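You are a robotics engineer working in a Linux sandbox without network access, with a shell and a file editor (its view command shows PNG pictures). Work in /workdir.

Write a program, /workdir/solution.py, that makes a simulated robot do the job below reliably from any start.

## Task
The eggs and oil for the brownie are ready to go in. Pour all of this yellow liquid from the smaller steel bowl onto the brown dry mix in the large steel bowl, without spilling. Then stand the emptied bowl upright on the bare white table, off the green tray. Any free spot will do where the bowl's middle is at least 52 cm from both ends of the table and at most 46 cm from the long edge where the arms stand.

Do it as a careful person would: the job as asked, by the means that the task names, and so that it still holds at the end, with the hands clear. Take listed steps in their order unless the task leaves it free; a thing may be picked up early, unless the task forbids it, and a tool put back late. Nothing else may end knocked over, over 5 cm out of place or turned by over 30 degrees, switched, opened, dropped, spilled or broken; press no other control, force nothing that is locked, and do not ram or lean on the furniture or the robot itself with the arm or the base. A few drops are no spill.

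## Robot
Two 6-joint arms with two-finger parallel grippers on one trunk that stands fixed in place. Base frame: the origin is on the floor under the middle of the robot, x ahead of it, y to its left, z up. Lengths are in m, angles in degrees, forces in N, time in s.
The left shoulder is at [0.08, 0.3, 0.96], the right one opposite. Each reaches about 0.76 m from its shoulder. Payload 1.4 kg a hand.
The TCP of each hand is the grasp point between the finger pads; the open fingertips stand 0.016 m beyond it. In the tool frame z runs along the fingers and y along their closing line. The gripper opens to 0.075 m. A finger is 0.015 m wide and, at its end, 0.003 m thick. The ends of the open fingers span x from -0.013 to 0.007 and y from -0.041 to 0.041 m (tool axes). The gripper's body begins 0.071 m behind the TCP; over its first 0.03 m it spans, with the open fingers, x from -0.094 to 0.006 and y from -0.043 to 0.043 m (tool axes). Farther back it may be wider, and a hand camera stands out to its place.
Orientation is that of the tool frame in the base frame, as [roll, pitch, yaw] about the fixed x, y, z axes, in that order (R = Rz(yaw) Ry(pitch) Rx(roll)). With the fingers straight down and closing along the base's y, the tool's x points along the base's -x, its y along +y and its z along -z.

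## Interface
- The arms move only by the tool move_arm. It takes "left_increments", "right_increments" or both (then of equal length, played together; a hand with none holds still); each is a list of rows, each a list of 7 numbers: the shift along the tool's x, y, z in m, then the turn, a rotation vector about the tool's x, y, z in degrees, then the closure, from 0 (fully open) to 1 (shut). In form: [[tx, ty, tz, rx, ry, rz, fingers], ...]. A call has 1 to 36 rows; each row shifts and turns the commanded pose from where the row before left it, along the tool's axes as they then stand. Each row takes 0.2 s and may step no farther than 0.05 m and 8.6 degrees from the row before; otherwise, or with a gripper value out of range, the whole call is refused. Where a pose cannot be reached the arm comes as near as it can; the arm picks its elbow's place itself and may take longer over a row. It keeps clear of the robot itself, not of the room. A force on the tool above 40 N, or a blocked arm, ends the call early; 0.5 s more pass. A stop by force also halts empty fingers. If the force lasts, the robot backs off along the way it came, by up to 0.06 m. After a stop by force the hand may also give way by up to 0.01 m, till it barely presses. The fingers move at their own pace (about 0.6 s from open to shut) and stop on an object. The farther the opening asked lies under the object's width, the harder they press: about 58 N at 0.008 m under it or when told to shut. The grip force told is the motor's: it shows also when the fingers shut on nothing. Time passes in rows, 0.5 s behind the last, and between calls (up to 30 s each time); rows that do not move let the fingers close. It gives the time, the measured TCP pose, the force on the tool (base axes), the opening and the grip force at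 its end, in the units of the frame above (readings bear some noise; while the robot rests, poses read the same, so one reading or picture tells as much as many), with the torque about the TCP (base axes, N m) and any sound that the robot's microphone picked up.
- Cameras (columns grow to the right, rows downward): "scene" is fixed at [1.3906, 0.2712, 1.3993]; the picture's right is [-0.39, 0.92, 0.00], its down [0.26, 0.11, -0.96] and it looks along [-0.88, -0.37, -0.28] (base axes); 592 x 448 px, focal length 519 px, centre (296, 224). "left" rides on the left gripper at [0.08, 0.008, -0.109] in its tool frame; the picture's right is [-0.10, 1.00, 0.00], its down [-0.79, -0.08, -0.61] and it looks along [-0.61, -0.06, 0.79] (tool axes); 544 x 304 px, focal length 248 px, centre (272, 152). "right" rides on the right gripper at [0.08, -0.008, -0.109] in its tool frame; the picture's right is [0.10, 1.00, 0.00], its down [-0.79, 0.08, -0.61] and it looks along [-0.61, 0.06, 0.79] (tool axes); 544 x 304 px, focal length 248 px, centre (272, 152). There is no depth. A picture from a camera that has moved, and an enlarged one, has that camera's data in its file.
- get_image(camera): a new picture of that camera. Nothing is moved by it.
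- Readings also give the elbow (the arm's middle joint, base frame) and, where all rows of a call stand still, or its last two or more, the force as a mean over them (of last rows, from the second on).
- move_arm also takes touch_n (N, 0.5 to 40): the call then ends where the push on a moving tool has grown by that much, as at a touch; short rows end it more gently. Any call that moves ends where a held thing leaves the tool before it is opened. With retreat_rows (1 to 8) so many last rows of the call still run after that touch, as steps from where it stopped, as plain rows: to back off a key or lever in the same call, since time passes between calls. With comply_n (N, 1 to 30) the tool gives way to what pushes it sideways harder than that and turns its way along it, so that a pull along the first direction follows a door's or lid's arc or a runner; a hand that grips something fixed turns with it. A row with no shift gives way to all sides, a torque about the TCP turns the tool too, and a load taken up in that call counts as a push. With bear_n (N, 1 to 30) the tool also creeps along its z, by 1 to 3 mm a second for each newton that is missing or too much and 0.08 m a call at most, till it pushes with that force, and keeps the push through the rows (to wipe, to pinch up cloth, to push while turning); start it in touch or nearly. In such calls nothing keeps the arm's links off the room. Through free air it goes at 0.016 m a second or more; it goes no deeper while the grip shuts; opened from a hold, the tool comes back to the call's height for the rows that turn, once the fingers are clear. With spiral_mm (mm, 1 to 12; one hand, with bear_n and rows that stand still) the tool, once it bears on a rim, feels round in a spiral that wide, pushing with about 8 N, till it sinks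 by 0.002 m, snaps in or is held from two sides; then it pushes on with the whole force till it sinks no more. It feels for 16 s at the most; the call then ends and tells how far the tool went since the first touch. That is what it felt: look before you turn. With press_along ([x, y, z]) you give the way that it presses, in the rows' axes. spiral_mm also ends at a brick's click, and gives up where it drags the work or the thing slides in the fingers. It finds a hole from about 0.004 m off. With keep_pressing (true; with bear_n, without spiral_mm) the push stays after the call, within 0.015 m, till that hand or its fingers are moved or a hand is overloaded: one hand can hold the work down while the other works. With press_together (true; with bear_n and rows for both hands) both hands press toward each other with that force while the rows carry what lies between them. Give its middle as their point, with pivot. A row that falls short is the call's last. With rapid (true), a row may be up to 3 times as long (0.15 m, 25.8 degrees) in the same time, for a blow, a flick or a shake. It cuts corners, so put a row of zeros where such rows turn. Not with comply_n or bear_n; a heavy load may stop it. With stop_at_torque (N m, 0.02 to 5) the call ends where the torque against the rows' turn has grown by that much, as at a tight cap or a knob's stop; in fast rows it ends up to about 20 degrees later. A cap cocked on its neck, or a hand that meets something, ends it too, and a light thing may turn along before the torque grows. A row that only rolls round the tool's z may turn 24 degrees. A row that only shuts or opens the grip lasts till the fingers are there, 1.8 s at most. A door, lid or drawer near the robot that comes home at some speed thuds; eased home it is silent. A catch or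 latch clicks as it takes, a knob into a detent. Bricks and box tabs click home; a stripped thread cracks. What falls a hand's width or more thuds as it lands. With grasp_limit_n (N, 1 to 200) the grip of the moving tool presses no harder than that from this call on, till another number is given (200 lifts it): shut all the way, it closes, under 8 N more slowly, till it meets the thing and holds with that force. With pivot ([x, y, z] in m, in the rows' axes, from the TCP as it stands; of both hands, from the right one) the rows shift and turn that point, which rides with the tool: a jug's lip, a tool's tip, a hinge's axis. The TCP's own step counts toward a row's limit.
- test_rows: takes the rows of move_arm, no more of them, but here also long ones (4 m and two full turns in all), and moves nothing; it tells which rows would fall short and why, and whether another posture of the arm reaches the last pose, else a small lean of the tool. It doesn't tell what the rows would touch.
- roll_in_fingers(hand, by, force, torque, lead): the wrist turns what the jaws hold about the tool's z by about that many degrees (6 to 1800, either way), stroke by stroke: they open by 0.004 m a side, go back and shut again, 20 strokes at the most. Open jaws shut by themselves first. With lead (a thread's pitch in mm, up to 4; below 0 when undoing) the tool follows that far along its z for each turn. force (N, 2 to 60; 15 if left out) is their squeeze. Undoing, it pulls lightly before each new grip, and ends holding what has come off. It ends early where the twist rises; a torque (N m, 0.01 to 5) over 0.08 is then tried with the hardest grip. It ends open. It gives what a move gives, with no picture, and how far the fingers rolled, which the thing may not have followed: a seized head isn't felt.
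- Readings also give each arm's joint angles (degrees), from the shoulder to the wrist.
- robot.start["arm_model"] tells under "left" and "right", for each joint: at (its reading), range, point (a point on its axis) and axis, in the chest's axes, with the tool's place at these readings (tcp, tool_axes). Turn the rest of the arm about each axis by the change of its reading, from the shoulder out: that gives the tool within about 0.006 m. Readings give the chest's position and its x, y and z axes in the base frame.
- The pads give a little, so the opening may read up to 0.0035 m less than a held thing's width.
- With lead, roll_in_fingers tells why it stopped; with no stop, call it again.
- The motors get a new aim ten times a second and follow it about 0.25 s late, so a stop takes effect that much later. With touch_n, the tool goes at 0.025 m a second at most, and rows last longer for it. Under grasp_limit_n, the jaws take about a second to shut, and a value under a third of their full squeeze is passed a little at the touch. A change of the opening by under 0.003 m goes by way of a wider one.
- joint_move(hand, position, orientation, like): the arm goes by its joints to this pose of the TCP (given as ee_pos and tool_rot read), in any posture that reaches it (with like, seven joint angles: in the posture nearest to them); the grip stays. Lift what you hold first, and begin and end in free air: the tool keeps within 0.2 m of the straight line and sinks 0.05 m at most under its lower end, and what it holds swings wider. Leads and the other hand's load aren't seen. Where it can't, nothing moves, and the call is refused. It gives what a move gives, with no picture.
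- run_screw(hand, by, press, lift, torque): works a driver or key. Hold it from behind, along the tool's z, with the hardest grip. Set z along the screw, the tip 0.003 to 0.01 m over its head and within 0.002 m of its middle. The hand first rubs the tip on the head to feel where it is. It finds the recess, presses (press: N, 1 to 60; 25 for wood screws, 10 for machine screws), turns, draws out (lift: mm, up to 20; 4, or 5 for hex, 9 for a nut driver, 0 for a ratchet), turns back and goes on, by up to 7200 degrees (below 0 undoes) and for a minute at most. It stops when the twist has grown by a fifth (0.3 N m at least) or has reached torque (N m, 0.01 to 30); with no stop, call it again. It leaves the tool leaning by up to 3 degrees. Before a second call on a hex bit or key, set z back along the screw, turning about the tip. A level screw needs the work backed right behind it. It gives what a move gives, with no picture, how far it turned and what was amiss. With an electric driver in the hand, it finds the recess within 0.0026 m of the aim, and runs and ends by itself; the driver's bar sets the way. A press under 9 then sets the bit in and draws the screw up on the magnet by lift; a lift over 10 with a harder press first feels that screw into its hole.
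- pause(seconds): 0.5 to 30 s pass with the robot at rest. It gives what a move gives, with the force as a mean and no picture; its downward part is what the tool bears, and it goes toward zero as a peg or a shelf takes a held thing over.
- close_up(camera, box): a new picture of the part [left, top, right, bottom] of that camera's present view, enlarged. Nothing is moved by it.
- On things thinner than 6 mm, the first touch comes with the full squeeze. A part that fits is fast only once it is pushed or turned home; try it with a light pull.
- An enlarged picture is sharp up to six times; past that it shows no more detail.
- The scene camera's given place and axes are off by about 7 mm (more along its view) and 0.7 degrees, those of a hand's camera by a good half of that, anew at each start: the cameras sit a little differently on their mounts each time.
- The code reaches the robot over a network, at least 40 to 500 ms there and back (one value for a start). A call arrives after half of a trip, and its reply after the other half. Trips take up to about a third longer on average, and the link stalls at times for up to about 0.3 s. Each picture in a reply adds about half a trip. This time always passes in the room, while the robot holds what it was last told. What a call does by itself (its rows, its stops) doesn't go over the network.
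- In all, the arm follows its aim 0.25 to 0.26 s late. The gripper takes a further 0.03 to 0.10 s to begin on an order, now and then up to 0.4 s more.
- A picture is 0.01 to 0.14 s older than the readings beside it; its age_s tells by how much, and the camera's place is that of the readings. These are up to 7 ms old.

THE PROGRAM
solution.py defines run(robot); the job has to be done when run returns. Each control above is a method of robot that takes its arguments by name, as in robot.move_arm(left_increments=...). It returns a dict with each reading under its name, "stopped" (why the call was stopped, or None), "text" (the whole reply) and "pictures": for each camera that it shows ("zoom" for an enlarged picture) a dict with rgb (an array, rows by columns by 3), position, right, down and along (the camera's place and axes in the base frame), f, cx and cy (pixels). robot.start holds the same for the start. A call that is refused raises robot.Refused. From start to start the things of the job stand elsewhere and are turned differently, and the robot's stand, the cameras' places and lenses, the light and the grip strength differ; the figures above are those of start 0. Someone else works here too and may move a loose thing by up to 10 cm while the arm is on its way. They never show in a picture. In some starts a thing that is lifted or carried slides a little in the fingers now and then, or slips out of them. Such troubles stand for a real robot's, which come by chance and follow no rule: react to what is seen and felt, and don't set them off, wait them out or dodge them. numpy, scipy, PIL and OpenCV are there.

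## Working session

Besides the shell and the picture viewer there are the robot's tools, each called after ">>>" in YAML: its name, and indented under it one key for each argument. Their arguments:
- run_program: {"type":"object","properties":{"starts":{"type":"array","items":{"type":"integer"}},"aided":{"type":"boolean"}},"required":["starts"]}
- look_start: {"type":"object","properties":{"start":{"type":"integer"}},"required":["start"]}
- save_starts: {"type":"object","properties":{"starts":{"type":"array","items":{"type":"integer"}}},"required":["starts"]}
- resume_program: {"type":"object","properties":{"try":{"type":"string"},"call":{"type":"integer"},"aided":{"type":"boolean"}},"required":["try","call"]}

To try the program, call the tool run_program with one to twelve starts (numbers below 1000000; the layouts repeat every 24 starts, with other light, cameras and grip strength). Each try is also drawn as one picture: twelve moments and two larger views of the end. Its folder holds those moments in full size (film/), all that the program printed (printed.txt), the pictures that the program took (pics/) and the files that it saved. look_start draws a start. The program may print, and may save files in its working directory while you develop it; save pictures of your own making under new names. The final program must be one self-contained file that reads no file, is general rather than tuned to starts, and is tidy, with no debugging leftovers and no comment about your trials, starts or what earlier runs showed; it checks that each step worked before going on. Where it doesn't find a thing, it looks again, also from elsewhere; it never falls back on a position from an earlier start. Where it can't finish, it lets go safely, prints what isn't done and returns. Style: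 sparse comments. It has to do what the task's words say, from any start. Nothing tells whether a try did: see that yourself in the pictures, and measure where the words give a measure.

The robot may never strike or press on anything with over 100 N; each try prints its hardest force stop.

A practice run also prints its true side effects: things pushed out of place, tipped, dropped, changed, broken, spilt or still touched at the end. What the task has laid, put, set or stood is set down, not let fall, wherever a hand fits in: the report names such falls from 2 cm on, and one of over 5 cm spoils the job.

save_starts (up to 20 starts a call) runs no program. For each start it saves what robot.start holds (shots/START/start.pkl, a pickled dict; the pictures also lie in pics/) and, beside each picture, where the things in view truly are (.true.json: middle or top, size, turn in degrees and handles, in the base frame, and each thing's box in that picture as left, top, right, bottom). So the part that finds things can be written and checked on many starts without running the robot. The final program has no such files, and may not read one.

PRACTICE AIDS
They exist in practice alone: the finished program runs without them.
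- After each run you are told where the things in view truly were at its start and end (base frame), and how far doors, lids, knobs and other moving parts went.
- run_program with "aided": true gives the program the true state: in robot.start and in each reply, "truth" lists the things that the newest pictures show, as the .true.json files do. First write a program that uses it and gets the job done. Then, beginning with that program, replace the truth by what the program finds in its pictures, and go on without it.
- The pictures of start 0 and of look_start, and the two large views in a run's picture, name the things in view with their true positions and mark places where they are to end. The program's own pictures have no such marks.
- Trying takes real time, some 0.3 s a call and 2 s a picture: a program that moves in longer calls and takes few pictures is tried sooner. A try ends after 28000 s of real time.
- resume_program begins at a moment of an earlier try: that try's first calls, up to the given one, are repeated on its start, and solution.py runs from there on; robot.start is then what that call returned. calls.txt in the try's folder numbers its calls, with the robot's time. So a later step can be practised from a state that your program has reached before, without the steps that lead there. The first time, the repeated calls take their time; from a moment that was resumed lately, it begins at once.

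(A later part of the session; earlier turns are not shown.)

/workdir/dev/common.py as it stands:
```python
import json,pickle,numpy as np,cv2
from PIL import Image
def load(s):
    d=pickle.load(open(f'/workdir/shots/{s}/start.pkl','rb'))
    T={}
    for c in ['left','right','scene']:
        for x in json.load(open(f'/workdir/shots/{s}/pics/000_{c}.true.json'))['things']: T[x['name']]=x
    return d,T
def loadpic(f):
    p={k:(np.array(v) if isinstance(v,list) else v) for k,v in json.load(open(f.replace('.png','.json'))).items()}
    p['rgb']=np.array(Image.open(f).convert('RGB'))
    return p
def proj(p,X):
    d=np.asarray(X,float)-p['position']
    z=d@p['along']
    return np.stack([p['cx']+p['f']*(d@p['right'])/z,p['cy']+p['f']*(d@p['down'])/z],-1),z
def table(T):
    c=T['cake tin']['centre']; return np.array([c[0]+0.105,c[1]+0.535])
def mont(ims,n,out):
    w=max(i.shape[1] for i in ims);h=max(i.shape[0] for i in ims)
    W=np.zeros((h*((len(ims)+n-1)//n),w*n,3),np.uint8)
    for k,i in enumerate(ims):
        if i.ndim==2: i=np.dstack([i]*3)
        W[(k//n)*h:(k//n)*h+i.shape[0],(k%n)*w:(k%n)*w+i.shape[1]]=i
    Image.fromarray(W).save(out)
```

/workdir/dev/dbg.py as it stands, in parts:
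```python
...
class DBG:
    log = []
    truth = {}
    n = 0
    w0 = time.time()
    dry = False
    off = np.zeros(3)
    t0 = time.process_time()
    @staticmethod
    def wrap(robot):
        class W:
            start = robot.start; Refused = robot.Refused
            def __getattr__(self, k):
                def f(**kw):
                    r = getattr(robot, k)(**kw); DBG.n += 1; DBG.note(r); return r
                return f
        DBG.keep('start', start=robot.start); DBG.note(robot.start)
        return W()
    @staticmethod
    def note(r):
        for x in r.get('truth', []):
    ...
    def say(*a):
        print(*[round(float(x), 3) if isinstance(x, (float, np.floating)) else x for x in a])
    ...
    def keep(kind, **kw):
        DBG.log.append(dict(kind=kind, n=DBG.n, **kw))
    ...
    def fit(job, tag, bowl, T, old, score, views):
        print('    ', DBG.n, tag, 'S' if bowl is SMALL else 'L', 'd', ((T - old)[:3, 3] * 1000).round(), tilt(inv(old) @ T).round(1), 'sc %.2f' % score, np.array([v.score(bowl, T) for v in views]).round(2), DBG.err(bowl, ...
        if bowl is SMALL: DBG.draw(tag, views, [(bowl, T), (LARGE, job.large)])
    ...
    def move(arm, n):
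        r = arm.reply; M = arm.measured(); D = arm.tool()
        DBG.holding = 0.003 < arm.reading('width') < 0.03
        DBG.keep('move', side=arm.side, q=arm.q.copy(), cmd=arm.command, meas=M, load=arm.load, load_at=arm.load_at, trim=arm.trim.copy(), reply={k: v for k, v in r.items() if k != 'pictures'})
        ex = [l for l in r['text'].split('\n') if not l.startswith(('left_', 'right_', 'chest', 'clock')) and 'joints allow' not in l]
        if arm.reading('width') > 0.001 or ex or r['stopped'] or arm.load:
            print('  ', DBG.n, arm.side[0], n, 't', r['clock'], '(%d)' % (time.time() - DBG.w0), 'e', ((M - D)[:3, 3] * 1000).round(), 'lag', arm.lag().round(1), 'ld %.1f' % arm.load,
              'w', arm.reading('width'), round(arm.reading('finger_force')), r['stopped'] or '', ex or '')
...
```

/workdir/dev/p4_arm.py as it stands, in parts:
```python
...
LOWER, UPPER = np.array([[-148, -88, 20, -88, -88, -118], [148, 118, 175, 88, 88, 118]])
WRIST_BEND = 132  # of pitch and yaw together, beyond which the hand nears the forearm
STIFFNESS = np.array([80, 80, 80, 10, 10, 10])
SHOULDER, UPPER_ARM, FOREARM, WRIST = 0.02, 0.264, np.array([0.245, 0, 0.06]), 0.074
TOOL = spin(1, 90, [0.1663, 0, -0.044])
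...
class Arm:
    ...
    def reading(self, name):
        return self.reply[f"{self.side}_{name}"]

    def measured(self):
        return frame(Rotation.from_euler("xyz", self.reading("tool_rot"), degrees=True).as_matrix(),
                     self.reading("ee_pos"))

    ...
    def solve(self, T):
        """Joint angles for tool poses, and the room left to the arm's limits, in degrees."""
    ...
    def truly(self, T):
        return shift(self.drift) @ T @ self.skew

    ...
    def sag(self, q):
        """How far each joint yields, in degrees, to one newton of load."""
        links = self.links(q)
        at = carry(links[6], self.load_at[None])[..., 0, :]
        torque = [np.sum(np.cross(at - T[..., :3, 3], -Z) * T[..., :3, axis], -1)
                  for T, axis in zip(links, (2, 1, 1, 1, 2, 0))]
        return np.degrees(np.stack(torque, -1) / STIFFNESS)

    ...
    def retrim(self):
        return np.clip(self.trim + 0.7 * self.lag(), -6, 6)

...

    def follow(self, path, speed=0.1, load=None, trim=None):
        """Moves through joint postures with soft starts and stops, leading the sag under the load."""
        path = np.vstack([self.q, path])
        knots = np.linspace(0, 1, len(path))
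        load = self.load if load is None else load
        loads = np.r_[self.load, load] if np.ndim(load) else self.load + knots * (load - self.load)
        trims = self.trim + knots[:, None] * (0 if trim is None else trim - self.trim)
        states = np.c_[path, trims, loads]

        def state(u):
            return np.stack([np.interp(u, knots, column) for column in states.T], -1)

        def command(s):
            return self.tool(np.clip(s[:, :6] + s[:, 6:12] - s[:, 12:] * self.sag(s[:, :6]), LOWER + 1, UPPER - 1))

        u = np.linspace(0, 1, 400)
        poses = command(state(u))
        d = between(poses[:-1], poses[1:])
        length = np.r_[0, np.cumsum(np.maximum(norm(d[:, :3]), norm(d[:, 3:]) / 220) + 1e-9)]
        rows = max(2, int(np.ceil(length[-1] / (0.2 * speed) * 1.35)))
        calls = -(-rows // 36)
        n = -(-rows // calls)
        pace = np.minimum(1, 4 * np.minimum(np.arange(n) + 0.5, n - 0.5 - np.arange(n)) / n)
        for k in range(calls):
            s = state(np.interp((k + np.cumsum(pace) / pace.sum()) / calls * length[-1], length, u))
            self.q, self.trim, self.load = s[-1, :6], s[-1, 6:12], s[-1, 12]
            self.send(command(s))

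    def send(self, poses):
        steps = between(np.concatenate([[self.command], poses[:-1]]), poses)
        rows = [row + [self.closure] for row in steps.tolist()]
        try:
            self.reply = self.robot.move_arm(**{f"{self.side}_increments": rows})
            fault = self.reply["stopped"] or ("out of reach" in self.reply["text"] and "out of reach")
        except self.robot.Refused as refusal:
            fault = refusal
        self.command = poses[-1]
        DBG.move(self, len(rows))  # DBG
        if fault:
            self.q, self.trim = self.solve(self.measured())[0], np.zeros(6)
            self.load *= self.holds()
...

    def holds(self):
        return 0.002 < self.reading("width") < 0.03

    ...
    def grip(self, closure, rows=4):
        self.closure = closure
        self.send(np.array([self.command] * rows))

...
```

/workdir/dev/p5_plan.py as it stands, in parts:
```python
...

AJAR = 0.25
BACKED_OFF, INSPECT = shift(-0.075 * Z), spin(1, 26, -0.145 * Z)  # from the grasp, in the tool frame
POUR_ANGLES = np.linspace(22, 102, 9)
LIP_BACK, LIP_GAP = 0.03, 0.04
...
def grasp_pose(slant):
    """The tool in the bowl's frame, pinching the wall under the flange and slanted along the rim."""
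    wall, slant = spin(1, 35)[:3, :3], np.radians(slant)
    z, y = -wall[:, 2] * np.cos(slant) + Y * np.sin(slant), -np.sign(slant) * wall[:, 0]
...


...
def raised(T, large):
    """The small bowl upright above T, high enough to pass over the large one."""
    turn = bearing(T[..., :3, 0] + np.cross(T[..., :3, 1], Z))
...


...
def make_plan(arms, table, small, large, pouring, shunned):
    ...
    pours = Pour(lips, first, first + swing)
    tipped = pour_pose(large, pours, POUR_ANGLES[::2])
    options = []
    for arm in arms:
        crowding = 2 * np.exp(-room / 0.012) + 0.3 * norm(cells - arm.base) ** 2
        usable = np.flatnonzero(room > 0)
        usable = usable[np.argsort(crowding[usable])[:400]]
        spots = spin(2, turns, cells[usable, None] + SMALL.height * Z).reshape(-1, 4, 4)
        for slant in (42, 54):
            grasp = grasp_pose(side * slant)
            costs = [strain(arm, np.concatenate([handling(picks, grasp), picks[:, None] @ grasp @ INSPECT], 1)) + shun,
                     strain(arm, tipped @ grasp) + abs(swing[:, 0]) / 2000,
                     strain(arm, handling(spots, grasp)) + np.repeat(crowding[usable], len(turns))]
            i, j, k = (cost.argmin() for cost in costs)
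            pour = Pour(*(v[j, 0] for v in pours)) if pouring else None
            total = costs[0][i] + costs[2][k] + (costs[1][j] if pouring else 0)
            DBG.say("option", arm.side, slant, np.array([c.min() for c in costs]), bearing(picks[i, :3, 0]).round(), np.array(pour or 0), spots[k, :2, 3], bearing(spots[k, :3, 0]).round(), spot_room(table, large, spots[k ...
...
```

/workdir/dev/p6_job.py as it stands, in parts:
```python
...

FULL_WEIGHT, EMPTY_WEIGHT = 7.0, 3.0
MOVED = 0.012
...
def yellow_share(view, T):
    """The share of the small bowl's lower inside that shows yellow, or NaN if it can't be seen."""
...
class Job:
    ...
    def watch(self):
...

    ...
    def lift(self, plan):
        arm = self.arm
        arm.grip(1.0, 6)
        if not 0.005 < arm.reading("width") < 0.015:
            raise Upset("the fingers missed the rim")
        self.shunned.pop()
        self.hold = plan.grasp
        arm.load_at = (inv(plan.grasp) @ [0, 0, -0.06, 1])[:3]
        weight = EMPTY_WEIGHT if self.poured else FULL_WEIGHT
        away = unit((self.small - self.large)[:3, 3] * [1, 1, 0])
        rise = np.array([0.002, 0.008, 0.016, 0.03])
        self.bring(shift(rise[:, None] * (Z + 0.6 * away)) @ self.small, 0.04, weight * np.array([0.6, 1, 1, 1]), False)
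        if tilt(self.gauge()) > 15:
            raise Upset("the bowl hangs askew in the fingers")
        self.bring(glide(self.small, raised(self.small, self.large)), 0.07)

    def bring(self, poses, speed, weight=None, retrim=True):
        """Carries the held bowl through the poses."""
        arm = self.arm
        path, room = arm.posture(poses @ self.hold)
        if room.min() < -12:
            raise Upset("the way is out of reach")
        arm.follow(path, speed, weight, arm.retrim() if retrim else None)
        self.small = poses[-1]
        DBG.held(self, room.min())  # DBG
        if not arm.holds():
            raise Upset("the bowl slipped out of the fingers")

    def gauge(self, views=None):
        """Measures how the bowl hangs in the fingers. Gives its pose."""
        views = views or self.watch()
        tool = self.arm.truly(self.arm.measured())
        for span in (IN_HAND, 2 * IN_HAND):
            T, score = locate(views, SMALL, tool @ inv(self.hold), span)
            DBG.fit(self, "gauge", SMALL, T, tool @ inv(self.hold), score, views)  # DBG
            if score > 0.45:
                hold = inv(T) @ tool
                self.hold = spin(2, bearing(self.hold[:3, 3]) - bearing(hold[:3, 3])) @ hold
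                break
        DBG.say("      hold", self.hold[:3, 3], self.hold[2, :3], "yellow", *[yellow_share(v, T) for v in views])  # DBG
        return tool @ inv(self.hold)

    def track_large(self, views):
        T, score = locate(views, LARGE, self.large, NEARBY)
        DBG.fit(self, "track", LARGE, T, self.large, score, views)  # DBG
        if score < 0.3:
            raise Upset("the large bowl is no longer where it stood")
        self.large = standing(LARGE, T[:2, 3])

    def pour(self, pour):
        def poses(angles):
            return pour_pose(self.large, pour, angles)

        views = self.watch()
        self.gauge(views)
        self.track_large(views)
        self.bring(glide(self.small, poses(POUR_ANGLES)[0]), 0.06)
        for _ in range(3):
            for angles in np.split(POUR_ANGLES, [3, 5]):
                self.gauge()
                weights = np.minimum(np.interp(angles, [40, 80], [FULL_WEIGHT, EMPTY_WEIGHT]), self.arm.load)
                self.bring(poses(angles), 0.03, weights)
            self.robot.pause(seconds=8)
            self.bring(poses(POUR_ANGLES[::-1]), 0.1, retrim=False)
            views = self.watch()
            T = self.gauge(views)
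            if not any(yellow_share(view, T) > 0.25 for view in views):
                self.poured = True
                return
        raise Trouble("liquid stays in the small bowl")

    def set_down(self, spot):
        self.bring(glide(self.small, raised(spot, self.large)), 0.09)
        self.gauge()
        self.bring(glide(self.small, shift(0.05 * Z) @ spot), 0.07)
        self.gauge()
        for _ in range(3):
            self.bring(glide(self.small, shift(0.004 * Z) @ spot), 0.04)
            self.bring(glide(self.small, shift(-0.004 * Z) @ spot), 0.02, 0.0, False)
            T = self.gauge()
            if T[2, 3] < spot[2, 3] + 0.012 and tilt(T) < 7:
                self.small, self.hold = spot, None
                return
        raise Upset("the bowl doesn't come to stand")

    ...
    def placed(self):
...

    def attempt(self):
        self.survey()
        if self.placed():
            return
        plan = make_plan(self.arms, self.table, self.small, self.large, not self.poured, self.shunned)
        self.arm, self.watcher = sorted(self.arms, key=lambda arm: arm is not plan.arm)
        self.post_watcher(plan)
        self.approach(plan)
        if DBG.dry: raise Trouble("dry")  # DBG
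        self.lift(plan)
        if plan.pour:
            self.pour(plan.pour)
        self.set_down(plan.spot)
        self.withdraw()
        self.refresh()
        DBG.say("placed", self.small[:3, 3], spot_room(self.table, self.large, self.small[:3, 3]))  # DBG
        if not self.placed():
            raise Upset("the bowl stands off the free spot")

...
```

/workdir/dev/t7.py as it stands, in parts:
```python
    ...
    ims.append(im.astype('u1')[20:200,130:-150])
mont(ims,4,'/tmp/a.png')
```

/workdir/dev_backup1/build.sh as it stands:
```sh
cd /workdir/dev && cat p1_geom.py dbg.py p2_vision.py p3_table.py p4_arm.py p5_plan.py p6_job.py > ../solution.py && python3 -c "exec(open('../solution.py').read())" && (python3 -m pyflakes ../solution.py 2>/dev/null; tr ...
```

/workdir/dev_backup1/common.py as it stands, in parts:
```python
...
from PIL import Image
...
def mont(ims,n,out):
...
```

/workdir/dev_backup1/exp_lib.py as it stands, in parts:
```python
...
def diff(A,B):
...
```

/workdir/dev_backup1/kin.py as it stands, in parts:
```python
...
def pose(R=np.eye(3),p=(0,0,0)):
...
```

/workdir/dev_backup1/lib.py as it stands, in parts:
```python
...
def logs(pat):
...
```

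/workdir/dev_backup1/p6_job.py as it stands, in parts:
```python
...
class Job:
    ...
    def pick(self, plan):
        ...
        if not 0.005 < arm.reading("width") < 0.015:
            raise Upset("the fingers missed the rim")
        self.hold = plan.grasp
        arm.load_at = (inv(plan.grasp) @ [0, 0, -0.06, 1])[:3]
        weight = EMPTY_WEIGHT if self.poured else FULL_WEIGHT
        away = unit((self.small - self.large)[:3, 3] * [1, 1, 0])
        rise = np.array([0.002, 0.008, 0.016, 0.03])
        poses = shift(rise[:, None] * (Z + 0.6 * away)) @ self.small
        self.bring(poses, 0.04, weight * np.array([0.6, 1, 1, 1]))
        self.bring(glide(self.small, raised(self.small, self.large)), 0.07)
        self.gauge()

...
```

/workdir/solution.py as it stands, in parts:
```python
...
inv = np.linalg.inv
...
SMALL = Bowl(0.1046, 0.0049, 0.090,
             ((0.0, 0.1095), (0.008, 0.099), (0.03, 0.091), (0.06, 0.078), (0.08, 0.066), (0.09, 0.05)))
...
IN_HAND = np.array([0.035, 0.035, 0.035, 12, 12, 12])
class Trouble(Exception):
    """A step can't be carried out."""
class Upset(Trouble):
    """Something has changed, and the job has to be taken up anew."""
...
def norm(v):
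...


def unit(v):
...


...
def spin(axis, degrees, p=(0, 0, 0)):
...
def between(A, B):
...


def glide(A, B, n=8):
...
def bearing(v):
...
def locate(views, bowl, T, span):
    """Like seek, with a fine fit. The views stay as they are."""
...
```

```bash
cd /workdir/dev && python3 - <<'EOF'
s=open('p4_arm.py').read()
s=s.replace('''STIFFNESS = np.array([80, 80, 80, 10, 10, 10])
''','''STIFFNESS = np.array([80, 80, 80, 10, 10, 10])  # N m a radian
FRICTION = np.array([0.25, 0.4, 0.45, 0.35, 0.3, 0.2])  # degrees that a moving joint trails
''')
a=s.index('    def follow(');b=s.index('    def holds(')
s=s[:a]+'''    def follow(self, path, speed=0.1, load=None, trim=None):
        """Moves through joint postures with soft starts and stops, leading the joints' sag and friction."""
        path = np.vstack([self.q, path])
        knots = np.linspace(0, 1, len(path))
        load = self.load if load is None else load
        loads = np.r_[self.load, load] if np.ndim(load) else self.load + knots * (load - self.load)
        trims = self.trim + knots[:, None] * (0 if trim is None else trim - self.trim)
        states = np.c_[path, trims, loads]

        def state(u):
            return np.stack([np.interp(u, knots, column) for column in states.T], -1)

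        def command(s, lead=0.0):
            q = s[:, :6] + s[:, 6:12] - s[:, 12:] * self.sag(s[:, :6]) + lead * (1 + s[:, 12:] / 7)
            return self.tool(np.clip(q, LOWER + 1, UPPER - 1))

        u = np.linspace(0, 1, 400)
        poses = command(state(u))
        d = between(poses[:-1], poses[1:])
        length = np.r_[0, np.cumsum(np.maximum(norm(d[:, :3]), norm(d[:, 3:]) / 220) + 1e-9)]
        rows = max(2, int(np.ceil(length[-1] / (0.2 * speed) * 1.35)))
        calls = -(-rows // (10 if loads.any() else 30))
        n = -(-rows // calls)
        pace = np.r_[np.minimum(1, 4 * np.minimum(np.arange(n) + 0.5, n - 0.5 - np.arange(n)) / n), 0]
        for k in range(calls):
            s = state(np.interp((k + np.cumsum(pace) / pace.sum()) / calls * length[-1], length, u))
            lead = FRICTION * np.tanh(np.diff(s[:, :6], axis=0, prepend=[self.q]) / 0.1)
            self.q, self.trim, self.load = s[-1, :6], s[-1, 6:12], s[-1, 12]
            self.send(command(s, lead))

    def send(self, poses):
        rows = []
        for A, B in zip([self.command, *poses], poses):
            d = between(A, B)
            parts = np.r_[[A], glide(A, B, 1 + int(max(norm(d[:3]) / 0.049, norm(d[3:]) / 8.5)))]
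            rows += [row + [self.closure] for row in between(parts[:-1], parts[1:]).tolist()]
        held, self.command = self.holds() and self.closure == 1, poses[-1]
        try:
            self.reply = self.robot.move_arm(**{f"{self.side}_increments": rows})
            fault = self.reply["stopped"] or ("out of reach" in self.reply["text"] and "out of reach")
        except self.robot.Refused as refusal:
            self.reply, fault = self.robot.pause(seconds=0.5), str(refusal)
        DBG.move(self, len(rows))  # DBG
        if not fault:
            return
        # The sag under a load can pass for a blocked arm.
        off = norm(between(self.measured(), self.tool())[:3])
        harmless = "force" not in fault and norm(self.reading("force")) < 20 and off < 0.07 and held == self.holds()
        if not harmless:
            self.q, self.trim, self.load = self.solve(self.measured())[0], np.zeros(6), self.load * self.holds()
            self.command = self.tool(self.q - self.load * self.sag(self.q))
        DBG.say("FAULT", fault, harmless)  # DBG
        if not self.anchor() or not harmless:
            raise Upset(f"the {self.side} arm stopped early ({fault})")

    def anchor(self):
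        """Makes the commanded pose a known one again."""
        angles = Rotation.from_matrix(self.command[:3, :3]).as_euler("xyz", degrees=True)
        try:
            self.reply = self.robot.joint_move(hand=self.side, position=self.command[:3, 3].tolist(),
                                               orientation=angles.tolist())
            DBG.move(self, 0)  # DBG
            if not self.reply["stopped"]:
                return True
        except self.robot.Refused:
            self.reply = self.robot.pause(seconds=0.5)
        self.q, self.trim = self.solve(self.measured())[0], np.zeros(6)
        self.command = self.tool(self.q - self.load * self.sag(self.q))
        return False

'''+s[b:]
open('p4_arm.py','w').write(s)

s=open('p6_job.py').read()
s=s.replace("FULL_WEIGHT, EMPTY_WEIGHT = 7.0, 3.0","FULL_WEIGHT, EMPTY_WEIGHT = 5.7, 2.3")
s=s.replace("0.04, weight * np.array([0.6, 1, 1, 1]), False)","0.04, weight * np.array([0.6, 1, 1, 1]))")
s=s.replace("def bring(self, poses, speed, weight=None, retrim=True):","def bring(self, poses, speed, weight=None):")
s=s.replace("arm.follow(path, speed, weight, arm.retrim() if retrim else None)","arm.follow(path, speed, weight, np.zeros(6))")
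a=s.index('    def gauge(');b=s.index('    def track_large')
s=s[:a]+'''    def gauge(self, views=None):
        """Measures how the bowl hangs in the fingers, if a camera sees into it. Gives its pose."""
        views = views or self.watch()
        tool = self.arm.truly(self.arm.measured())
        T = tool @ inv(self.hold)
        DBG.own(self)  # DBG
        if max(unit((inv(T) @ view.pose)[:3, 3])[2] for view in views) > 0.3:
            T, score = locate(views, SMALL, T, IN_HAND)
            DBG.fit(self, "gauge", SMALL, T, tool @ inv(self.hold), score, views)  # DBG
            hold = inv(T) @ tool
            hold = spin(2, bearing(self.hold[:3, 3]) - bearing(hold[:3, 3])) @ hold
            if score > 0.55 and norm((hold - grasp_pose(45))[[0, 2], 3]) < 0.025:
                self.hold = hold
        DBG.say("      hold", self.hold[:3, 3], self.hold[2, :3], "yellow", *[yellow_share(v, T) for v in views])  # DBG
        return tool @ inv(self.hold)

'''+s[b:]
s=s.replace('''            for angles in np.split(POUR_ANGLES, [3, 5]):
                self.gauge()
                weights = np.minimum(np.interp(angles, [40, 80], [FULL_WEIGHT, EMPTY_WEIGHT]), self.arm.load)
                self.bring(poses(angles), 0.03, weights)
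            self.robot.pause(seconds=8)
            self.bring(poses(POUR_ANGLES[::-1]), 0.1, retrim=False)
''','''            for angles, speed in zip(np.split(POUR_ANGLES, [3, 6]), (0.04, 0.03, 0.05)):
                self.gauge()
                if DBG.dry: return  # DBG
                weights = np.minimum(np.interp(angles, [40, 80], [FULL_WEIGHT, EMPTY_WEIGHT]), self.arm.load)
                self.bring(poses(angles), speed, weights)
            for _ in range(4):
                self.arm.grip(1.0, 8)
            self.bring(poses(POUR_ANGLES[::-1]), 0.14)
''')
s=s.replace("raised(spot, self.large)), 0.09)","raised(spot, self.large)), 0.14 if self.poured else 0.07)")
s=s.replace("0.02, 0.0, False)","0.03, 0.0)")
s=s.replace('''        if DBG.dry: raise Trouble("dry")  # DBG
''','')
s=s.replace('''        if not self.placed():
            raise Upset("the bowl stands off''','''        if DBG.dry: return  # DBG
        if not self.placed():
            raise Upset("the bowl stands off''')
open('p6_job.py','w').write(s)
s=open('dbg.py').read()
s=s.replace('''    @staticmethod
    def guard(f):''','''    @staticmethod
    def own(job):
        DBG.keep('own', rgb=np.asarray(job.robot.close_up(camera=job.arm.side, box=[150, 60, 400, 260])['pictures']['zoom']['rgb'], 'u1'), t=job.arm.reply['clock'])
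    @staticmethod
    def guard(f):''')
s=s.replace("'ld %.1f' % arm.load,","'ld %.1f/%d' % (arm.load, 1000 * norm((M - arm.command)[:3, 3])),")
open('dbg.py','w').write(s)
s=open('p5_plan.py').read()
s=s.replace("for slant in (42, 54):","for slant in SLANTS:").replace("AJAR = 0.25\n","AJAR = 0.25\nSLANTS = (42, 54)\n")
open('p5_plan.py','w').write(s)
EOF
bash build.sh; printf '\nDBG.dry = True\nSLANTS = (42,)\n' >> ../solution.py
```

```text
(no output)
```

>>> run_program:
  starts: [60,49,65,72,74,75,76,77,78,80]
  aided: true

```text
start 60: the program ran to its end; ended at 150 s after 70 calls; force stops 0; side effects: none; picture: runs/015_start60/film.png
truly, at the start (base frame, m): small mixing bowl middle [0.508, -0.211, 0.95], turned 90.0 degrees; large mixing bowl middle [0.548, 0.034, 0.961], turned 90.0 degrees; white table top [0.62, -0.1, 0.9], turned 90.0 degrees; hazelnut dish middle [0.52, 0.395, 0.923], turned 90.0 degrees; cocoa tin middle [0.44, 0.5, 0.963], turned 75.0 degrees; serving tray middle [0.545, -0.078, 0.915], turned 90.0 degrees; fork middle [0.6, 0.093, 0.98], turned -111.0 degrees; cake tin middle [0.515, -0.635, 0.937], turned 90.0 degrees; large hanging ring middle [0.658, -0.067, 0.992], turned to 33.2 degrees (shut 8.0, open 100.0); split ring middle [0.672, -0.071, 0.973], turned to 0.0 degrees (shut -70.0, open 70.0)
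truly, at the end (base frame, m): small mixing bowl middle [0.452, -0.42, 0.946], turned 80.0 degrees; large mixing bowl middle [0.548, 0.034, 0.961], turned 90.0 degrees; white table top [0.62, -0.1, 0.9], turned 90.0 degrees; cocoa tin middle [0.44, 0.5, 0.963], turned 75.0 degrees; hazelnut dish middle [0.52, 0.395, 0.923], turned 90.0 degrees
truly, parts that move: large hanging ring turns from 8 (shut) to 100 (open) degrees: 33.2 at the start, 33.2 to 33.4 on the way, 33.4 at the end; split ring turns from -70 (shut) to 70 (open) degrees: 0 at the start, 0 to 0 on the way, 0 at the end; small hanging ring turns from 8 (shut) to 100 (open) degrees: 90 at the start, 90 to 92 on the way, 91 at the end

start 49: the program ran to its end; ended at 143 s after 71 calls; force stops 0; side effects: none; picture: runs/015_start49/film.png
truly, at the start (base frame, m): small mixing bowl middle [0.532, -0.23, 0.95], turned 90.0 degrees; large mixing bowl middle [0.572, 0.015, 0.961], turned 90.0 degrees; cake tin middle [0.465, -0.535, 0.937], turned 90.0 degrees; hazelnut dish middle [0.47, 0.495, 0.923], turned 90.0 degrees; lid middle [0.39, 0.6, 1.02], turned 75.0 degrees; cocoa tin middle [0.39, 0.6, 0.963], turned 75.0 degrees; silicone spatula middle [0.465, -0.695, 0.906], turned -178.0 degrees; small hanging ring middle [0.453, -0.168, 0.965], turned to 90.0 degrees (shut 8.0, open 100.0); fork middle [0.624, 0.074, 0.98], turned -111.0 degrees; cereal bowl middle [0.648, -0.447, 0.931], turned 90.0 degrees; sugar jar middle [0.4, 0.72, 0.982], turned 90.0 degrees; whisk middle [0.475, -0.79, 0.927], turned 168.0 degrees
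truly, at the end (base frame, m): small mixing bowl middle [0.384, 0.211, 0.946], turned 126.0 degrees; large mixing bowl middle [0.572, 0.015, 0.961], turned 90.0 degrees; white table top [0.57, 0.0, 0.9], turned 90.0 degrees; cake tin middle [0.465, -0.535, 0.937], turned 90.0 degrees
truly, parts that move: small hanging ring turns from 8 (shut) to 100 (open) degrees: 90 at the start, 88 to 90.3 on the way, 88 at the end; large hanging ring turns from 8 (shut) to 100 (open) degrees: 33.2 at the start, 33.2 to 33.3 on the way, 33.3 at the end; split ring turns from -70 (shut) to 70 (open) degrees: 0 at the start, 0 to 0 on the way, 0 at the end

start 65: the program ran to its end; ended at 150 s after 72 calls; force stops 0; side effects: none; picture: runs/015_start65/film.png
truly, at the start (base frame, m): small mixing bowl middle [0.582, -0.031, 0.95], turned 90.0 degrees; large mixing bowl middle [0.622, 0.214, 0.961], turned 90.0 degrees; white table top [0.62, 0.0, 0.9], turned 90.0 degrees; cake tin middle [0.515, -0.535, 0.937], turned 90.0 degrees; serving tray middle [0.619, 0.102, 0.915], turned 90.0 degrees; fork middle [0.674, 0.273, 0.98], turned -111.0 degrees; cereal bowl middle [0.698, -0.447, 0.931], turned 90.0 degrees; silicone spatula middle [0.515, -0.695, 0.906], turned -178.0 degrees
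truly, at the end (base frame, m): small mixing bowl middle [0.441, -0.203, 0.946], turned 61.0 degrees; large mixing bowl middle [0.622, 0.214, 0.961], turned 90.0 degrees; white table top [0.62, 0.0, 0.9], turned 90.0 degrees; small hanging ring middle [0.402, -0.109, 0.961], turned to 88.5 degrees (shut 8.0, open 100.0); lid middle [0.44, 0.6, 1.02], turned 75.0 degrees; cocoa tin middle [0.44, 0.6, 0.963], turned 75.0 degrees; hazelnut dish middle [0.52, 0.495, 0.923], turned 90.0 degrees
truly, parts that move: small hanging ring turns from 8 (shut) to 100 (open) degrees: 90 at the start, 86.1 to 90 on the way, 88.5 at the end; large hanging ring turns from 8 (shut) to 100 (open) degrees: 33.2 at the start, 33.2 to 33.4 on the way, 33.4 at the end; split ring turns from -70 (shut) to 70 (open) degrees: 0 at the start, 0 to 0 on the way, 0 at the end

start 72: the program ran to its end; ended at 132 s after 65 calls; force stops 0; side effects: none; picture: runs/015_start72/film.png
truly, at the start (base frame, m): small mixing bowl middle [0.5, -0.161, 0.95], turned 90.0 degrees; large mixing bowl middle [0.54, 0.084, 0.961], turned 90.0 degrees; white table top [0.57, -0.05, 0.9], turned 90.0 degrees; hazelnut dish middle [0.47, 0.445, 0.923], turned 90.0 degrees; cocoa tin middle [0.39, 0.55, 0.963], turned 75.0 degrees; cake tin middle [0.465, -0.585, 0.937], turned 90.0 degrees; fork middle [0.592, 0.143, 0.98], turned -111.0 degrees; silicone spatula middle [0.465, -0.745, 0.906], turned -178.0 degrees; small hanging ring middle [0.421, -0.099, 0.965], turned to 90.0 degrees (shut 8.0, open 100.0); serving tray middle [0.537, -0.028, 0.915], turned 90.0 degrees; cereal bowl middle [0.648, -0.497, 0.931], turned 90.0 degrees; spoon middle [0.515, 0.65,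 0.909], turned 98.0 degrees
truly, at the end (base frame, m): small mixing bowl middle [0.465, -0.214, 0.968], turned 82.0 degrees; large mixing bowl middle [0.54, 0.083, 0.961], turned 90.0 degrees; white table top [0.57, -0.05, 0.9], turned 90.0 degrees; fork middle [0.591, 0.142, 0.98], turned -111.0 degrees; serving tray middle [0.537, -0.029, 0.915], turned 90.0 degrees; large hanging ring middle [0.65, -0.017, 0.992], turned to 33.4 degrees (shut 8.0, open 100.0); split ring middle [0.664, -0.022, 0.973], turned to 0.0 degrees (shut -70.0, open 70.0)
truly, parts that move: small hanging ring turns from 8 (shut) to 100 (open) degrees: 90 at the start, 89.6 to 90 on the way, 89.6 at the end; large hanging ring turns from 8 (shut) to 100 (open) degrees: 33.2 at the start, 33.2 to 33.4 on the way, 33.4 at the end; split ring turns from -70 (shut) to 70 (open) degrees: 0 at the start, 0 to 0 on the way, 0 at the end

start 74: the program ran to its end; ended at 127 s after 71 calls; force stops 0; side effects: none; picture: runs/015_start74/film.png
truly, at the start (base frame, m): small mixing bowl middle [0.486, -0.111, 0.95], turned 90.0 degrees; large mixing bowl middle [0.526, 0.134, 0.961], turned 90.0 degrees; hazelnut dish middle [0.52, 0.495, 0.923], turned 90.0 degrees; fork middle [0.578, 0.193, 0.98], turned -111.0 degrees; cake tin middle [0.515, -0.535, 0.937], turned 90.0 degrees; serving tray middle [0.523, 0.022, 0.915], turned 90.0 degrees; cereal bowl middle [0.698, -0.447, 0.931], turned 90.0 degrees
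truly, at the end (base frame, m): small mixing bowl middle [0.455, -0.323, 0.946], turned 80.0 degrees; large mixing bowl middle [0.526, 0.134, 0.961], turned 90.0 degrees; white table top [0.62, 0.0, 0.9], turned 90.0 degrees; small hanging ring middle [0.388, -0.248, 0.961], turned to 89.9 degrees (shut 8.0, open 100.0); fork middle [0.578, 0.193, 0.98], turned -111.0 degrees; cake tin middle [0.515, -0.535, 0.937], turned 90.0 degrees
truly, parts that move: large hanging ring turns from 8 (shut) to 100 (open) degrees: 33.2 at the start, 33.2 to 33.3 on the way, 33.3 at the end; small hanging ring turns from 8 (shut) to 100 (open) degrees: 90 at the start, 89.5 to 90.4 on the way, 89.9 at the end; split ring turns from -70 (shut) to 70 (open) degrees: 0 at the start, 0 to 0 on the way, 0 at the end

start 75: the program ran to its end; ended at 124 s after 70 calls; force stops 0; side effects: none; picture: runs/015_start75/film.png
truly, at the start (base frame, m): small mixing bowl middle [0.442, -0.161, 0.95], turned 90.0 degrees; large mixing bowl middle [0.482, 0.084, 0.961], turned 90.0 degrees; white table top [0.62, -0.05, 0.9], turned 90.0 degrees; hazelnut dish middle [0.52, 0.445, 0.923], turned 90.0 degrees; fork middle [0.534, 0.143, 0.98], turned -111.0 degrees; cake tin middle [0.515, -0.585, 0.937], turned 90.0 degrees; serving tray middle [0.479, -0.028, 0.915], turned 90.0 degrees; cereal bowl middle [0.698, -0.497, 0.931], turned 90.0 degrees; large hanging ring middle [0.592, -0.017, 0.992], turned to 33.2 degrees (shut 8.0, open 100.0)
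truly, at the end (base frame, m): small mixing bowl middle [0.448, -0.381, 0.946], turned 78.0 degrees; large mixing bowl middle [0.482, 0.084, 0.961], turned 90.0 degrees; white table top [0.62, -0.05, 0.9], turned 90.0 degrees; fork middle [0.533, 0.143, 0.98], turned -111.0 degrees
truly, parts that move: large hanging ring turns from 8 (shut) to 100 (open) degrees: 33.2 at the start, 33.2 to 33.3 on the way, 33.3 at the end; split ring turns from -70 (shut) to 70 (open) degrees: 0 at the start, 0 to 0 on the way, 0 at the end; small hanging ring turns from 8 (shut) to 100 (open) degrees: 90 at the start, 90 to 92.7 on the way, 92 at the end

start 76: the program ran to its end; ended at 118 s after 68 calls; force stops 0; side effects: none; picture: runs/015_start76/film.png
truly, at the start (base frame, m): small mixing bowl middle [0.487, -0.161, 0.95], turned 90.0 degrees; large mixing bowl middle [0.527, 0.084, 0.961], turned 90.0 degrees; white table top [0.57, -0.05, 0.9], turned 90.0 degrees; hazelnut dish middle [0.47, 0.445, 0.923], turned 90.0 degrees; cocoa tin middle [0.39, 0.55, 0.963], turned 75.0 degrees; cake tin middle [0.465, -0.585, 0.937], turned 90.0 degrees; fork middle [0.579, 0.143, 0.98], turned -111.0 degrees; silicone spatula middle [0.465, -0.745, 0.906], turned -178.0 degrees; small hanging ring middle [0.408, -0.099, 0.965], turned to 90.0 degrees (shut 8.0, open 100.0); serving tray middle [0.524, -0.028, 0.915], turned 90.0 degrees; cereal bowl middle [0.648, -0.497, 0.931], turned 90.0 degrees
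truly, at the end (base frame, m): small mixing bowl middle [0.434, -0.361, 0.946], turned 79.0 degrees; large mixing bowl middle [0.527, 0.084, 0.961], turned 90.0 degrees; white table top [0.57, -0.05, 0.9], turned 90.0 degrees; small hanging ring middle [0.368, -0.286, 0.961], turned to 90.1 degrees (shut 8.0, open 100.0); fork middle [0.579, 0.143, 0.98], turned -111.0 degrees; cake tin middle [0.465, -0.585, 0.937], turned 90.0 degrees
truly, parts that move: small hanging ring turns from 8 (shut) to 100 (open) degrees: 90 at the start, 90 to 90.3 on the way, 90.1 at the end; large hanging ring turns from 8 (shut) to 100 (open) degrees: 33.2 at the start, 33.2 to 33.3 on the way, 33.3 at the end; split ring turns from -70 (shut) to 70 (open) degrees: 0 at the start, 0 to 0 on the way, 0 at the end

start 77: the program ran to its end; ended at 121 s after 75 calls; force stops 0; side effects: none; picture: runs/015_start77/film.png
truly, at the start (base frame, m): small mixing bowl middle [0.532, -0.158, 0.95], turned 90.0 degrees; large mixing bowl middle [0.572, 0.087, 0.961], turned 90.0 degrees; lid middle [0.39, 0.45, 1.02], turned 75.0 degrees; cocoa tin middle [0.39, 0.45, 0.963], turned 75.0 degrees; hazelnut dish middle [0.47, 0.345, 0.923], turned 90.0 degrees; sugar jar middle [0.4, 0.57, 0.982], turned 90.0 degrees; cake tin middle [0.465, -0.685, 0.937], turned 90.0 degrees; fork middle [0.624, 0.146, 0.98], turned -111.0 degrees; kitchen scale middle [0.685, 0.425, 0.909], turned 90.0 degrees; small hanging ring middle [0.453, -0.096, 0.965], turned to 90.0 degrees (shut 8.0, open 100.0); serving tray middle [0.569, -0.025, 0.915], turned 90.0 degrees; cereal bowl middle [0.648, -0.597, 0.931], turned 90.0 degrees
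truly, at the end (base frame, m): small mixing bowl middle [0.45, -0.414, 0.946], turned 70.0 degrees; large mixing bowl middle [0.572, 0.087, 0.961], turned 90.0 degrees; white table top [0.57, -0.15, 0.9], turned 90.0 degrees; small hanging ring middle [0.397, -0.329, 0.961], turned to 91.2 degrees (shut 8.0, open 100.0); lid middle [0.39, 0.45, 1.02], turned 75.0 degrees; cocoa tin middle [0.39, 0.45, 0.963], turned 75.0 degrees; hazelnut dish middle [0.47, 0.345, 0.923], turned 90.0 degrees; sugar jar middle [0.4, 0.57, 0.982], turned 90.0 degrees
truly, parts that move: small hanging ring turns from 8 (shut) to 100 (open) degrees: 90 at the start, 89.2 to 91.2 on the way, 91.2 at the end; large hanging ring turns from 8 (shut) to 100 (open) degrees: 33.2 at the start, 33.2 to 33.2 on the way, 33.2 at the end; split ring turns from -70 (shut) to 70 (open) degrees: 0 at the start, 0 to 0 on the way, 0 at the end

start 78: the program ran to its end; ended at 130 s after 70 calls; force stops 0; side effects: none; picture: runs/015_start78/film.png
truly, at the start (base frame, m): small mixing bowl middle [0.532, -0.26, 0.95], turned 90.0 degrees; large mixing bowl middle [0.572, -0.015, 0.961], turned 90.0 degrees; hazelnut dish middle [0.47, 0.445, 0.923], turned 90.0 degrees; lid middle [0.39, 0.55, 1.02], turned 75.0 degrees; cocoa tin middle [0.39, 0.55, 0.963], turned 75.0 degrees; cake tin middle [0.465, -0.585, 0.937], turned 90.0 degrees; small hanging ring middle [0.453, -0.198, 0.965], turned to 90.0 degrees (shut 8.0, open 100.0); silicone spatula middle [0.465, -0.745, 0.906], turned -178.0 degrees; lid middle [0.4, 0.67, 1.067], turned 90.0 degrees; sugar jar middle [0.4, 0.67, 0.982], turned 90.0 degrees; fork middle [0.624, 0.044, 0.98], turned -111.0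 degrees; cereal bowl middle [0.648, -0.497, 0.931], turned 90.0 degrees
truly, at the end (base frame, m): small mixing bowl middle [0.392, 0.192, 0.946], turned 118.0 degrees; large mixing bowl middle [0.572, -0.015, 0.961], turned 90.0 degrees; cake tin middle [0.465, -0.585, 0.937], turned 90.0 degrees
truly, parts that move: small hanging ring turns from 8 (shut) to 100 (open) degrees: 90 at the start, 89.2 to 90 on the way, 89.2 at the end; large hanging ring turns from 8 (shut) to 100 (open) degrees: 33.2 at the start, 33.2 to 33.3 on the way, 33.3 at the end; split ring turns from -70 (shut) to 70 (open) degrees: 0 at the start, 0 to 0 on the way, 0 at the end

start 80: the program ran to its end; ended at 248 s after 133 calls; force stops 0; side effects: none; picture: runs/015_start80/film.png
truly, at the start (base frame, m): small mixing bowl middle [0.484, -0.161, 0.95], turned 90.0 degrees; large mixing bowl middle [0.524, 0.084, 0.961], turned 90.0 degrees; white table top [0.57, -0.05, 0.9], turned 90.0 degrees; hazelnut dish middle [0.47, 0.445, 0.923], turned 90.0 degrees; cocoa tin middle [0.39, 0.55, 0.963], turned 75.0 degrees; cake tin middle [0.465, -0.585, 0.937], turned 90.0 degrees; fork middle [0.576, 0.143, 0.98], turned -111.0 degrees; silicone spatula middle [0.465, -0.745, 0.906], turned -178.0 degrees; serving tray middle [0.521, -0.028, 0.915], turned 90.0 degrees; cereal bowl middle [0.648, -0.497, 0.931], turned 90.0 degrees; spoon middle [0.515, 0.65, 0.909], turned 98.0 degrees
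truly, at the end (base frame, m): small mixing bowl middle [0.697, -0.345, 0.946], turned 74.0 degrees; large mixing bowl middle [0.524, 0.084, 0.961], turned 90.0 degrees; white table top [0.57, -0.05, 0.9], turned 90.0 degrees; cake tin middle [0.465, -0.585, 0.937], turned 90.0 degrees; fork middle [0.575, 0.142, 0.98], turned -111.0 degrees
truly, parts that move: large hanging ring turns from 8 (shut) to 100 (open) degrees: 33.2 at the start, 33.2 to 33.9 on the way, 33.9 at the end; split ring turns from -70 (shut) to 70 (open) degrees: 0 at the start, 0 to 0 on the way, 0 at the end; small hanging ring turns from 8 (shut) to 100 (open) degrees: 90 at the start, 85.9 to 92.3 on the way, 86.5 at the end
```

```bash
cd /workdir && cat > dev/f.sh <<'EOF'
grep -v -E "^(viewpoint|travel|scene|option)|refresh|track" /workdir/runs/$1/printed.txt | sed -n "/^inspect/,\$p" | sed -e 's/TRUE-this/T/; s/stopped in row/STOP/; s/; the commanded pose[^)]*//' | tr -s ' ' | cut -c1-150
EOF
for s in 60 49 65 72 74 75 76 77 78 80; do echo "== $s" $(grep -E "anew|Not done|FAULT|Trace" runs/015_start$s/printed.txt | cut -c1-100 | head -4); done; bash dev/f.sh 015_start72 | sed -n 4,16p; echo;  bash dev/f.sh 015_start80 | sed -n 4,22p; cd dev; cat > own.py <<'EOF'
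from lib import *
ims=[]
for name,log,T in logs(sys.argv[1]):
    O=[e['rgb'] for e in log if e['kind']=='own']
    row=[cv2.resize(o,(500,400),interpolation=cv2.INTER_AREA)[190:370,170:350] for o in O[:8]];row+=[np.zeros((180,180,3),'u1')]*(8-len(row))
    row=[cv2.resize(r,(130,130),interpolation=cv2.INTER_AREA) for r in row]
    cv2.putText(row[0],name[9:],(2,14),0,.5,(255,0,0));ims+=row
mont(ims,8,'/tmp/a.png')
EOF
python3 own.py '015*'
```

```text
== 60
== 49 FAULT stopped in row 7 (right hand): the arm was blocked; the commanded pose is now the measured one FAULT stopped in row 7 (right hand): the arm was blocked; the commanded pose is now the measured one
== 65 FAULT stopped in row 11 (left hand): the arm was blocked; the commanded pose is now the measured one
== 72 FAULT stopped in row 8 (right hand): the held thing left the tool; the commanded pose is now the mea Taking the job up anew: the right arm stopped early (stopped in row 8 (right hand): the held thing l Not done: the liquid isn't poured, because the two steel bowls weren't found.
== 74
== 75
== 76
== 77
== 78 FAULT stopped in row 8 (right hand): the arm was blocked; the commanded pose is now the measured one
== 80 FAULT stopped in row 7 (right hand): the held thing left the tool; the commanded pose is now the mea Taking the job up anew: the right arm stopped early (stopped in row 7 (right hand): the held thing l
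 27 r 3 t 58.2 (139) e [-1. -0. -1.] lag [-0. 0. -0.1 -0.1 0.1 -0. ] ld 0.0/2 w 0.0566 0 
 30 r 6 t 61.6 (160) e [-3. -1. -3.] lag [-0.1 -0.1 -0. -0.8 0.4 0.5] ld 0.0/5 w 0.01 58 
 31 r 9 t 63.9 (167) e [-2. 0. -6.] lag [ 0.1 -0.4 -0.5 0.2 -0.3 0.4] ld 4.1/49 w 0.01 58 
 32 r 9 t 66.3 (178) e [-0. 0. -2.] lag [ 0.1 -0.2 -0. -0.1 -0.3 -0.2] ld 5.7/60 w 0.01 58 
 held T [ 2. -2. 3.] tilt 3/0 room 53.0 47.0
 35 gauge S d [ 3. -1. 5.] 3.1 sc 0.79 [0.72 0.86] T [-3. -3. -1.] tilt 3/3
 hold [ 0.091 0.009 -0.024] [-0.564 0.528 -0.634] yellow 0.792 nan
 36 r 8 t 69.1 (196) e [-1. 1. -0.] lag [-0. 0.1 0. -0.4 -0.1 -0.1] ld 5.7/54 w 0.01 58 
 37 r 8 t 71.3 (283) e [18. 6. 47.] lag [ 0.1 1.8 1.7 7. -1.2 -2.4] ld 5.7/2 w 0.0 46 STOP 8 (right hand): the held thing left the tool): the held thi
FAULT STOP 8 (right hand): the held thing left the tool
Taking the job up anew: the right arm stopped early (STOP 8 (right hand): the held thing left the tool).
 39 r 5 t 73.9 (334) e [0. 0. 0.] lag [ 0. -0. 0. 0. -0.1 0.1] ld 0.0/0 w 0.0562 0 
 40 r 14 t 77.3 (344) e [ 1. -1. 0.] lag [ 0.3 0.1 -0.3 0.5 -0.4 0.5] ld 0.0/0 w 0.0562 0 

 27 r 3 t 65.0 (137) e [ 1. 0. -0.] lag [-0.1 -0.1 -0.1 0.4 0.2 -0.2] ld 0.0/3 w 0.0561 0 
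 !! moved 30 small mixing bowl [0.484, -0.161, 0.95] [0.486, -0.163, 0.953] 87.0 4
 30 r 6 t 68.8 (161) e [-1. -0. -2.] lag [-0.1 -0.1 -0.1 -0.1 0.1 0.7] ld 0.0/5 w 0.0105 60 
 31 r 9 t 71.4 (168) e [-0. 2. -4.] lag [-0.2 -0.5 -0.2 0.3 -0.3 0.4] ld 4.1/48 w 0.0105 60 
 32 r 9 t 73.9 (212) e [17. 8. 31.] lag [ 0. 0.9 0.9 5.4 -1.9 -2.1] ld 5.7/22 w 0.0082 60 
 held T [ 15. 8. -19.] tilt 17/0 room 50.0 43.0
 35 gauge S d [ 17. 20. -35.] 13.0 sc 0.38 [0.28 0.48] T [-17. -13. -26.] tilt 17/9
 hold [ 0.089 0.009 -0.023] [-0.548 0.574 -0.609] yellow 0.861 nan
 36 r 7 t 77.7 (287) e [13. 14. 27.] lag [-0.4 0.5 1.2 4.3 -3.3 -2.1] ld 5.7/27 w 0.0027 61 
 !! moved 37 small mixing bowl [0.454, -0.196, 0.977] [0.445, -0.214, 1.025] 103.0 52
 37 r 7 t 79.8 (368) e [ 7. 4. 16.] lag [ 0. 0.6 0.2 3. -0.9 -1.5] ld 5.7/37 w 0.0027 59 
 held T [-35. -36. -78.] tilt 52/0 room 51.0 43.0
 40 gauge S d [ 1. 20. -14.] 11.3 sc 0.31 [0.36 0.27] T [-47. -69. -87.] tilt 53/14
 hold [ 0.089 0.009 -0.023] [-0.548 0.574 -0.609] yellow nan nan
 !! moved 41 small mixing bowl [0.445, -0.214, 1.025] [0.5, -0.171, 1.044] 100.0 57
 41 r 10 t 84.4 (510) e [ 7. 3. 22.] lag [ 0.2 0.9 0.6 3.4 -0.5 -1.8] ld 5.7/34 w 0.0027 60 
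 !! moved 42 small mixing bowl [0.5, -0.171, 1.044] [0.539, -0.154, 1.058] 102.0 71
 42 r 10 t 87.1 (581) e [ -2. -12. 18.] lag [0.3 1.5 0.2 0.9 2.5 0.6] ld 5.7/41 w 0.0027 60 
 held T [-35. -99. -60.] tilt 71/22 room 21.0 22.0
```

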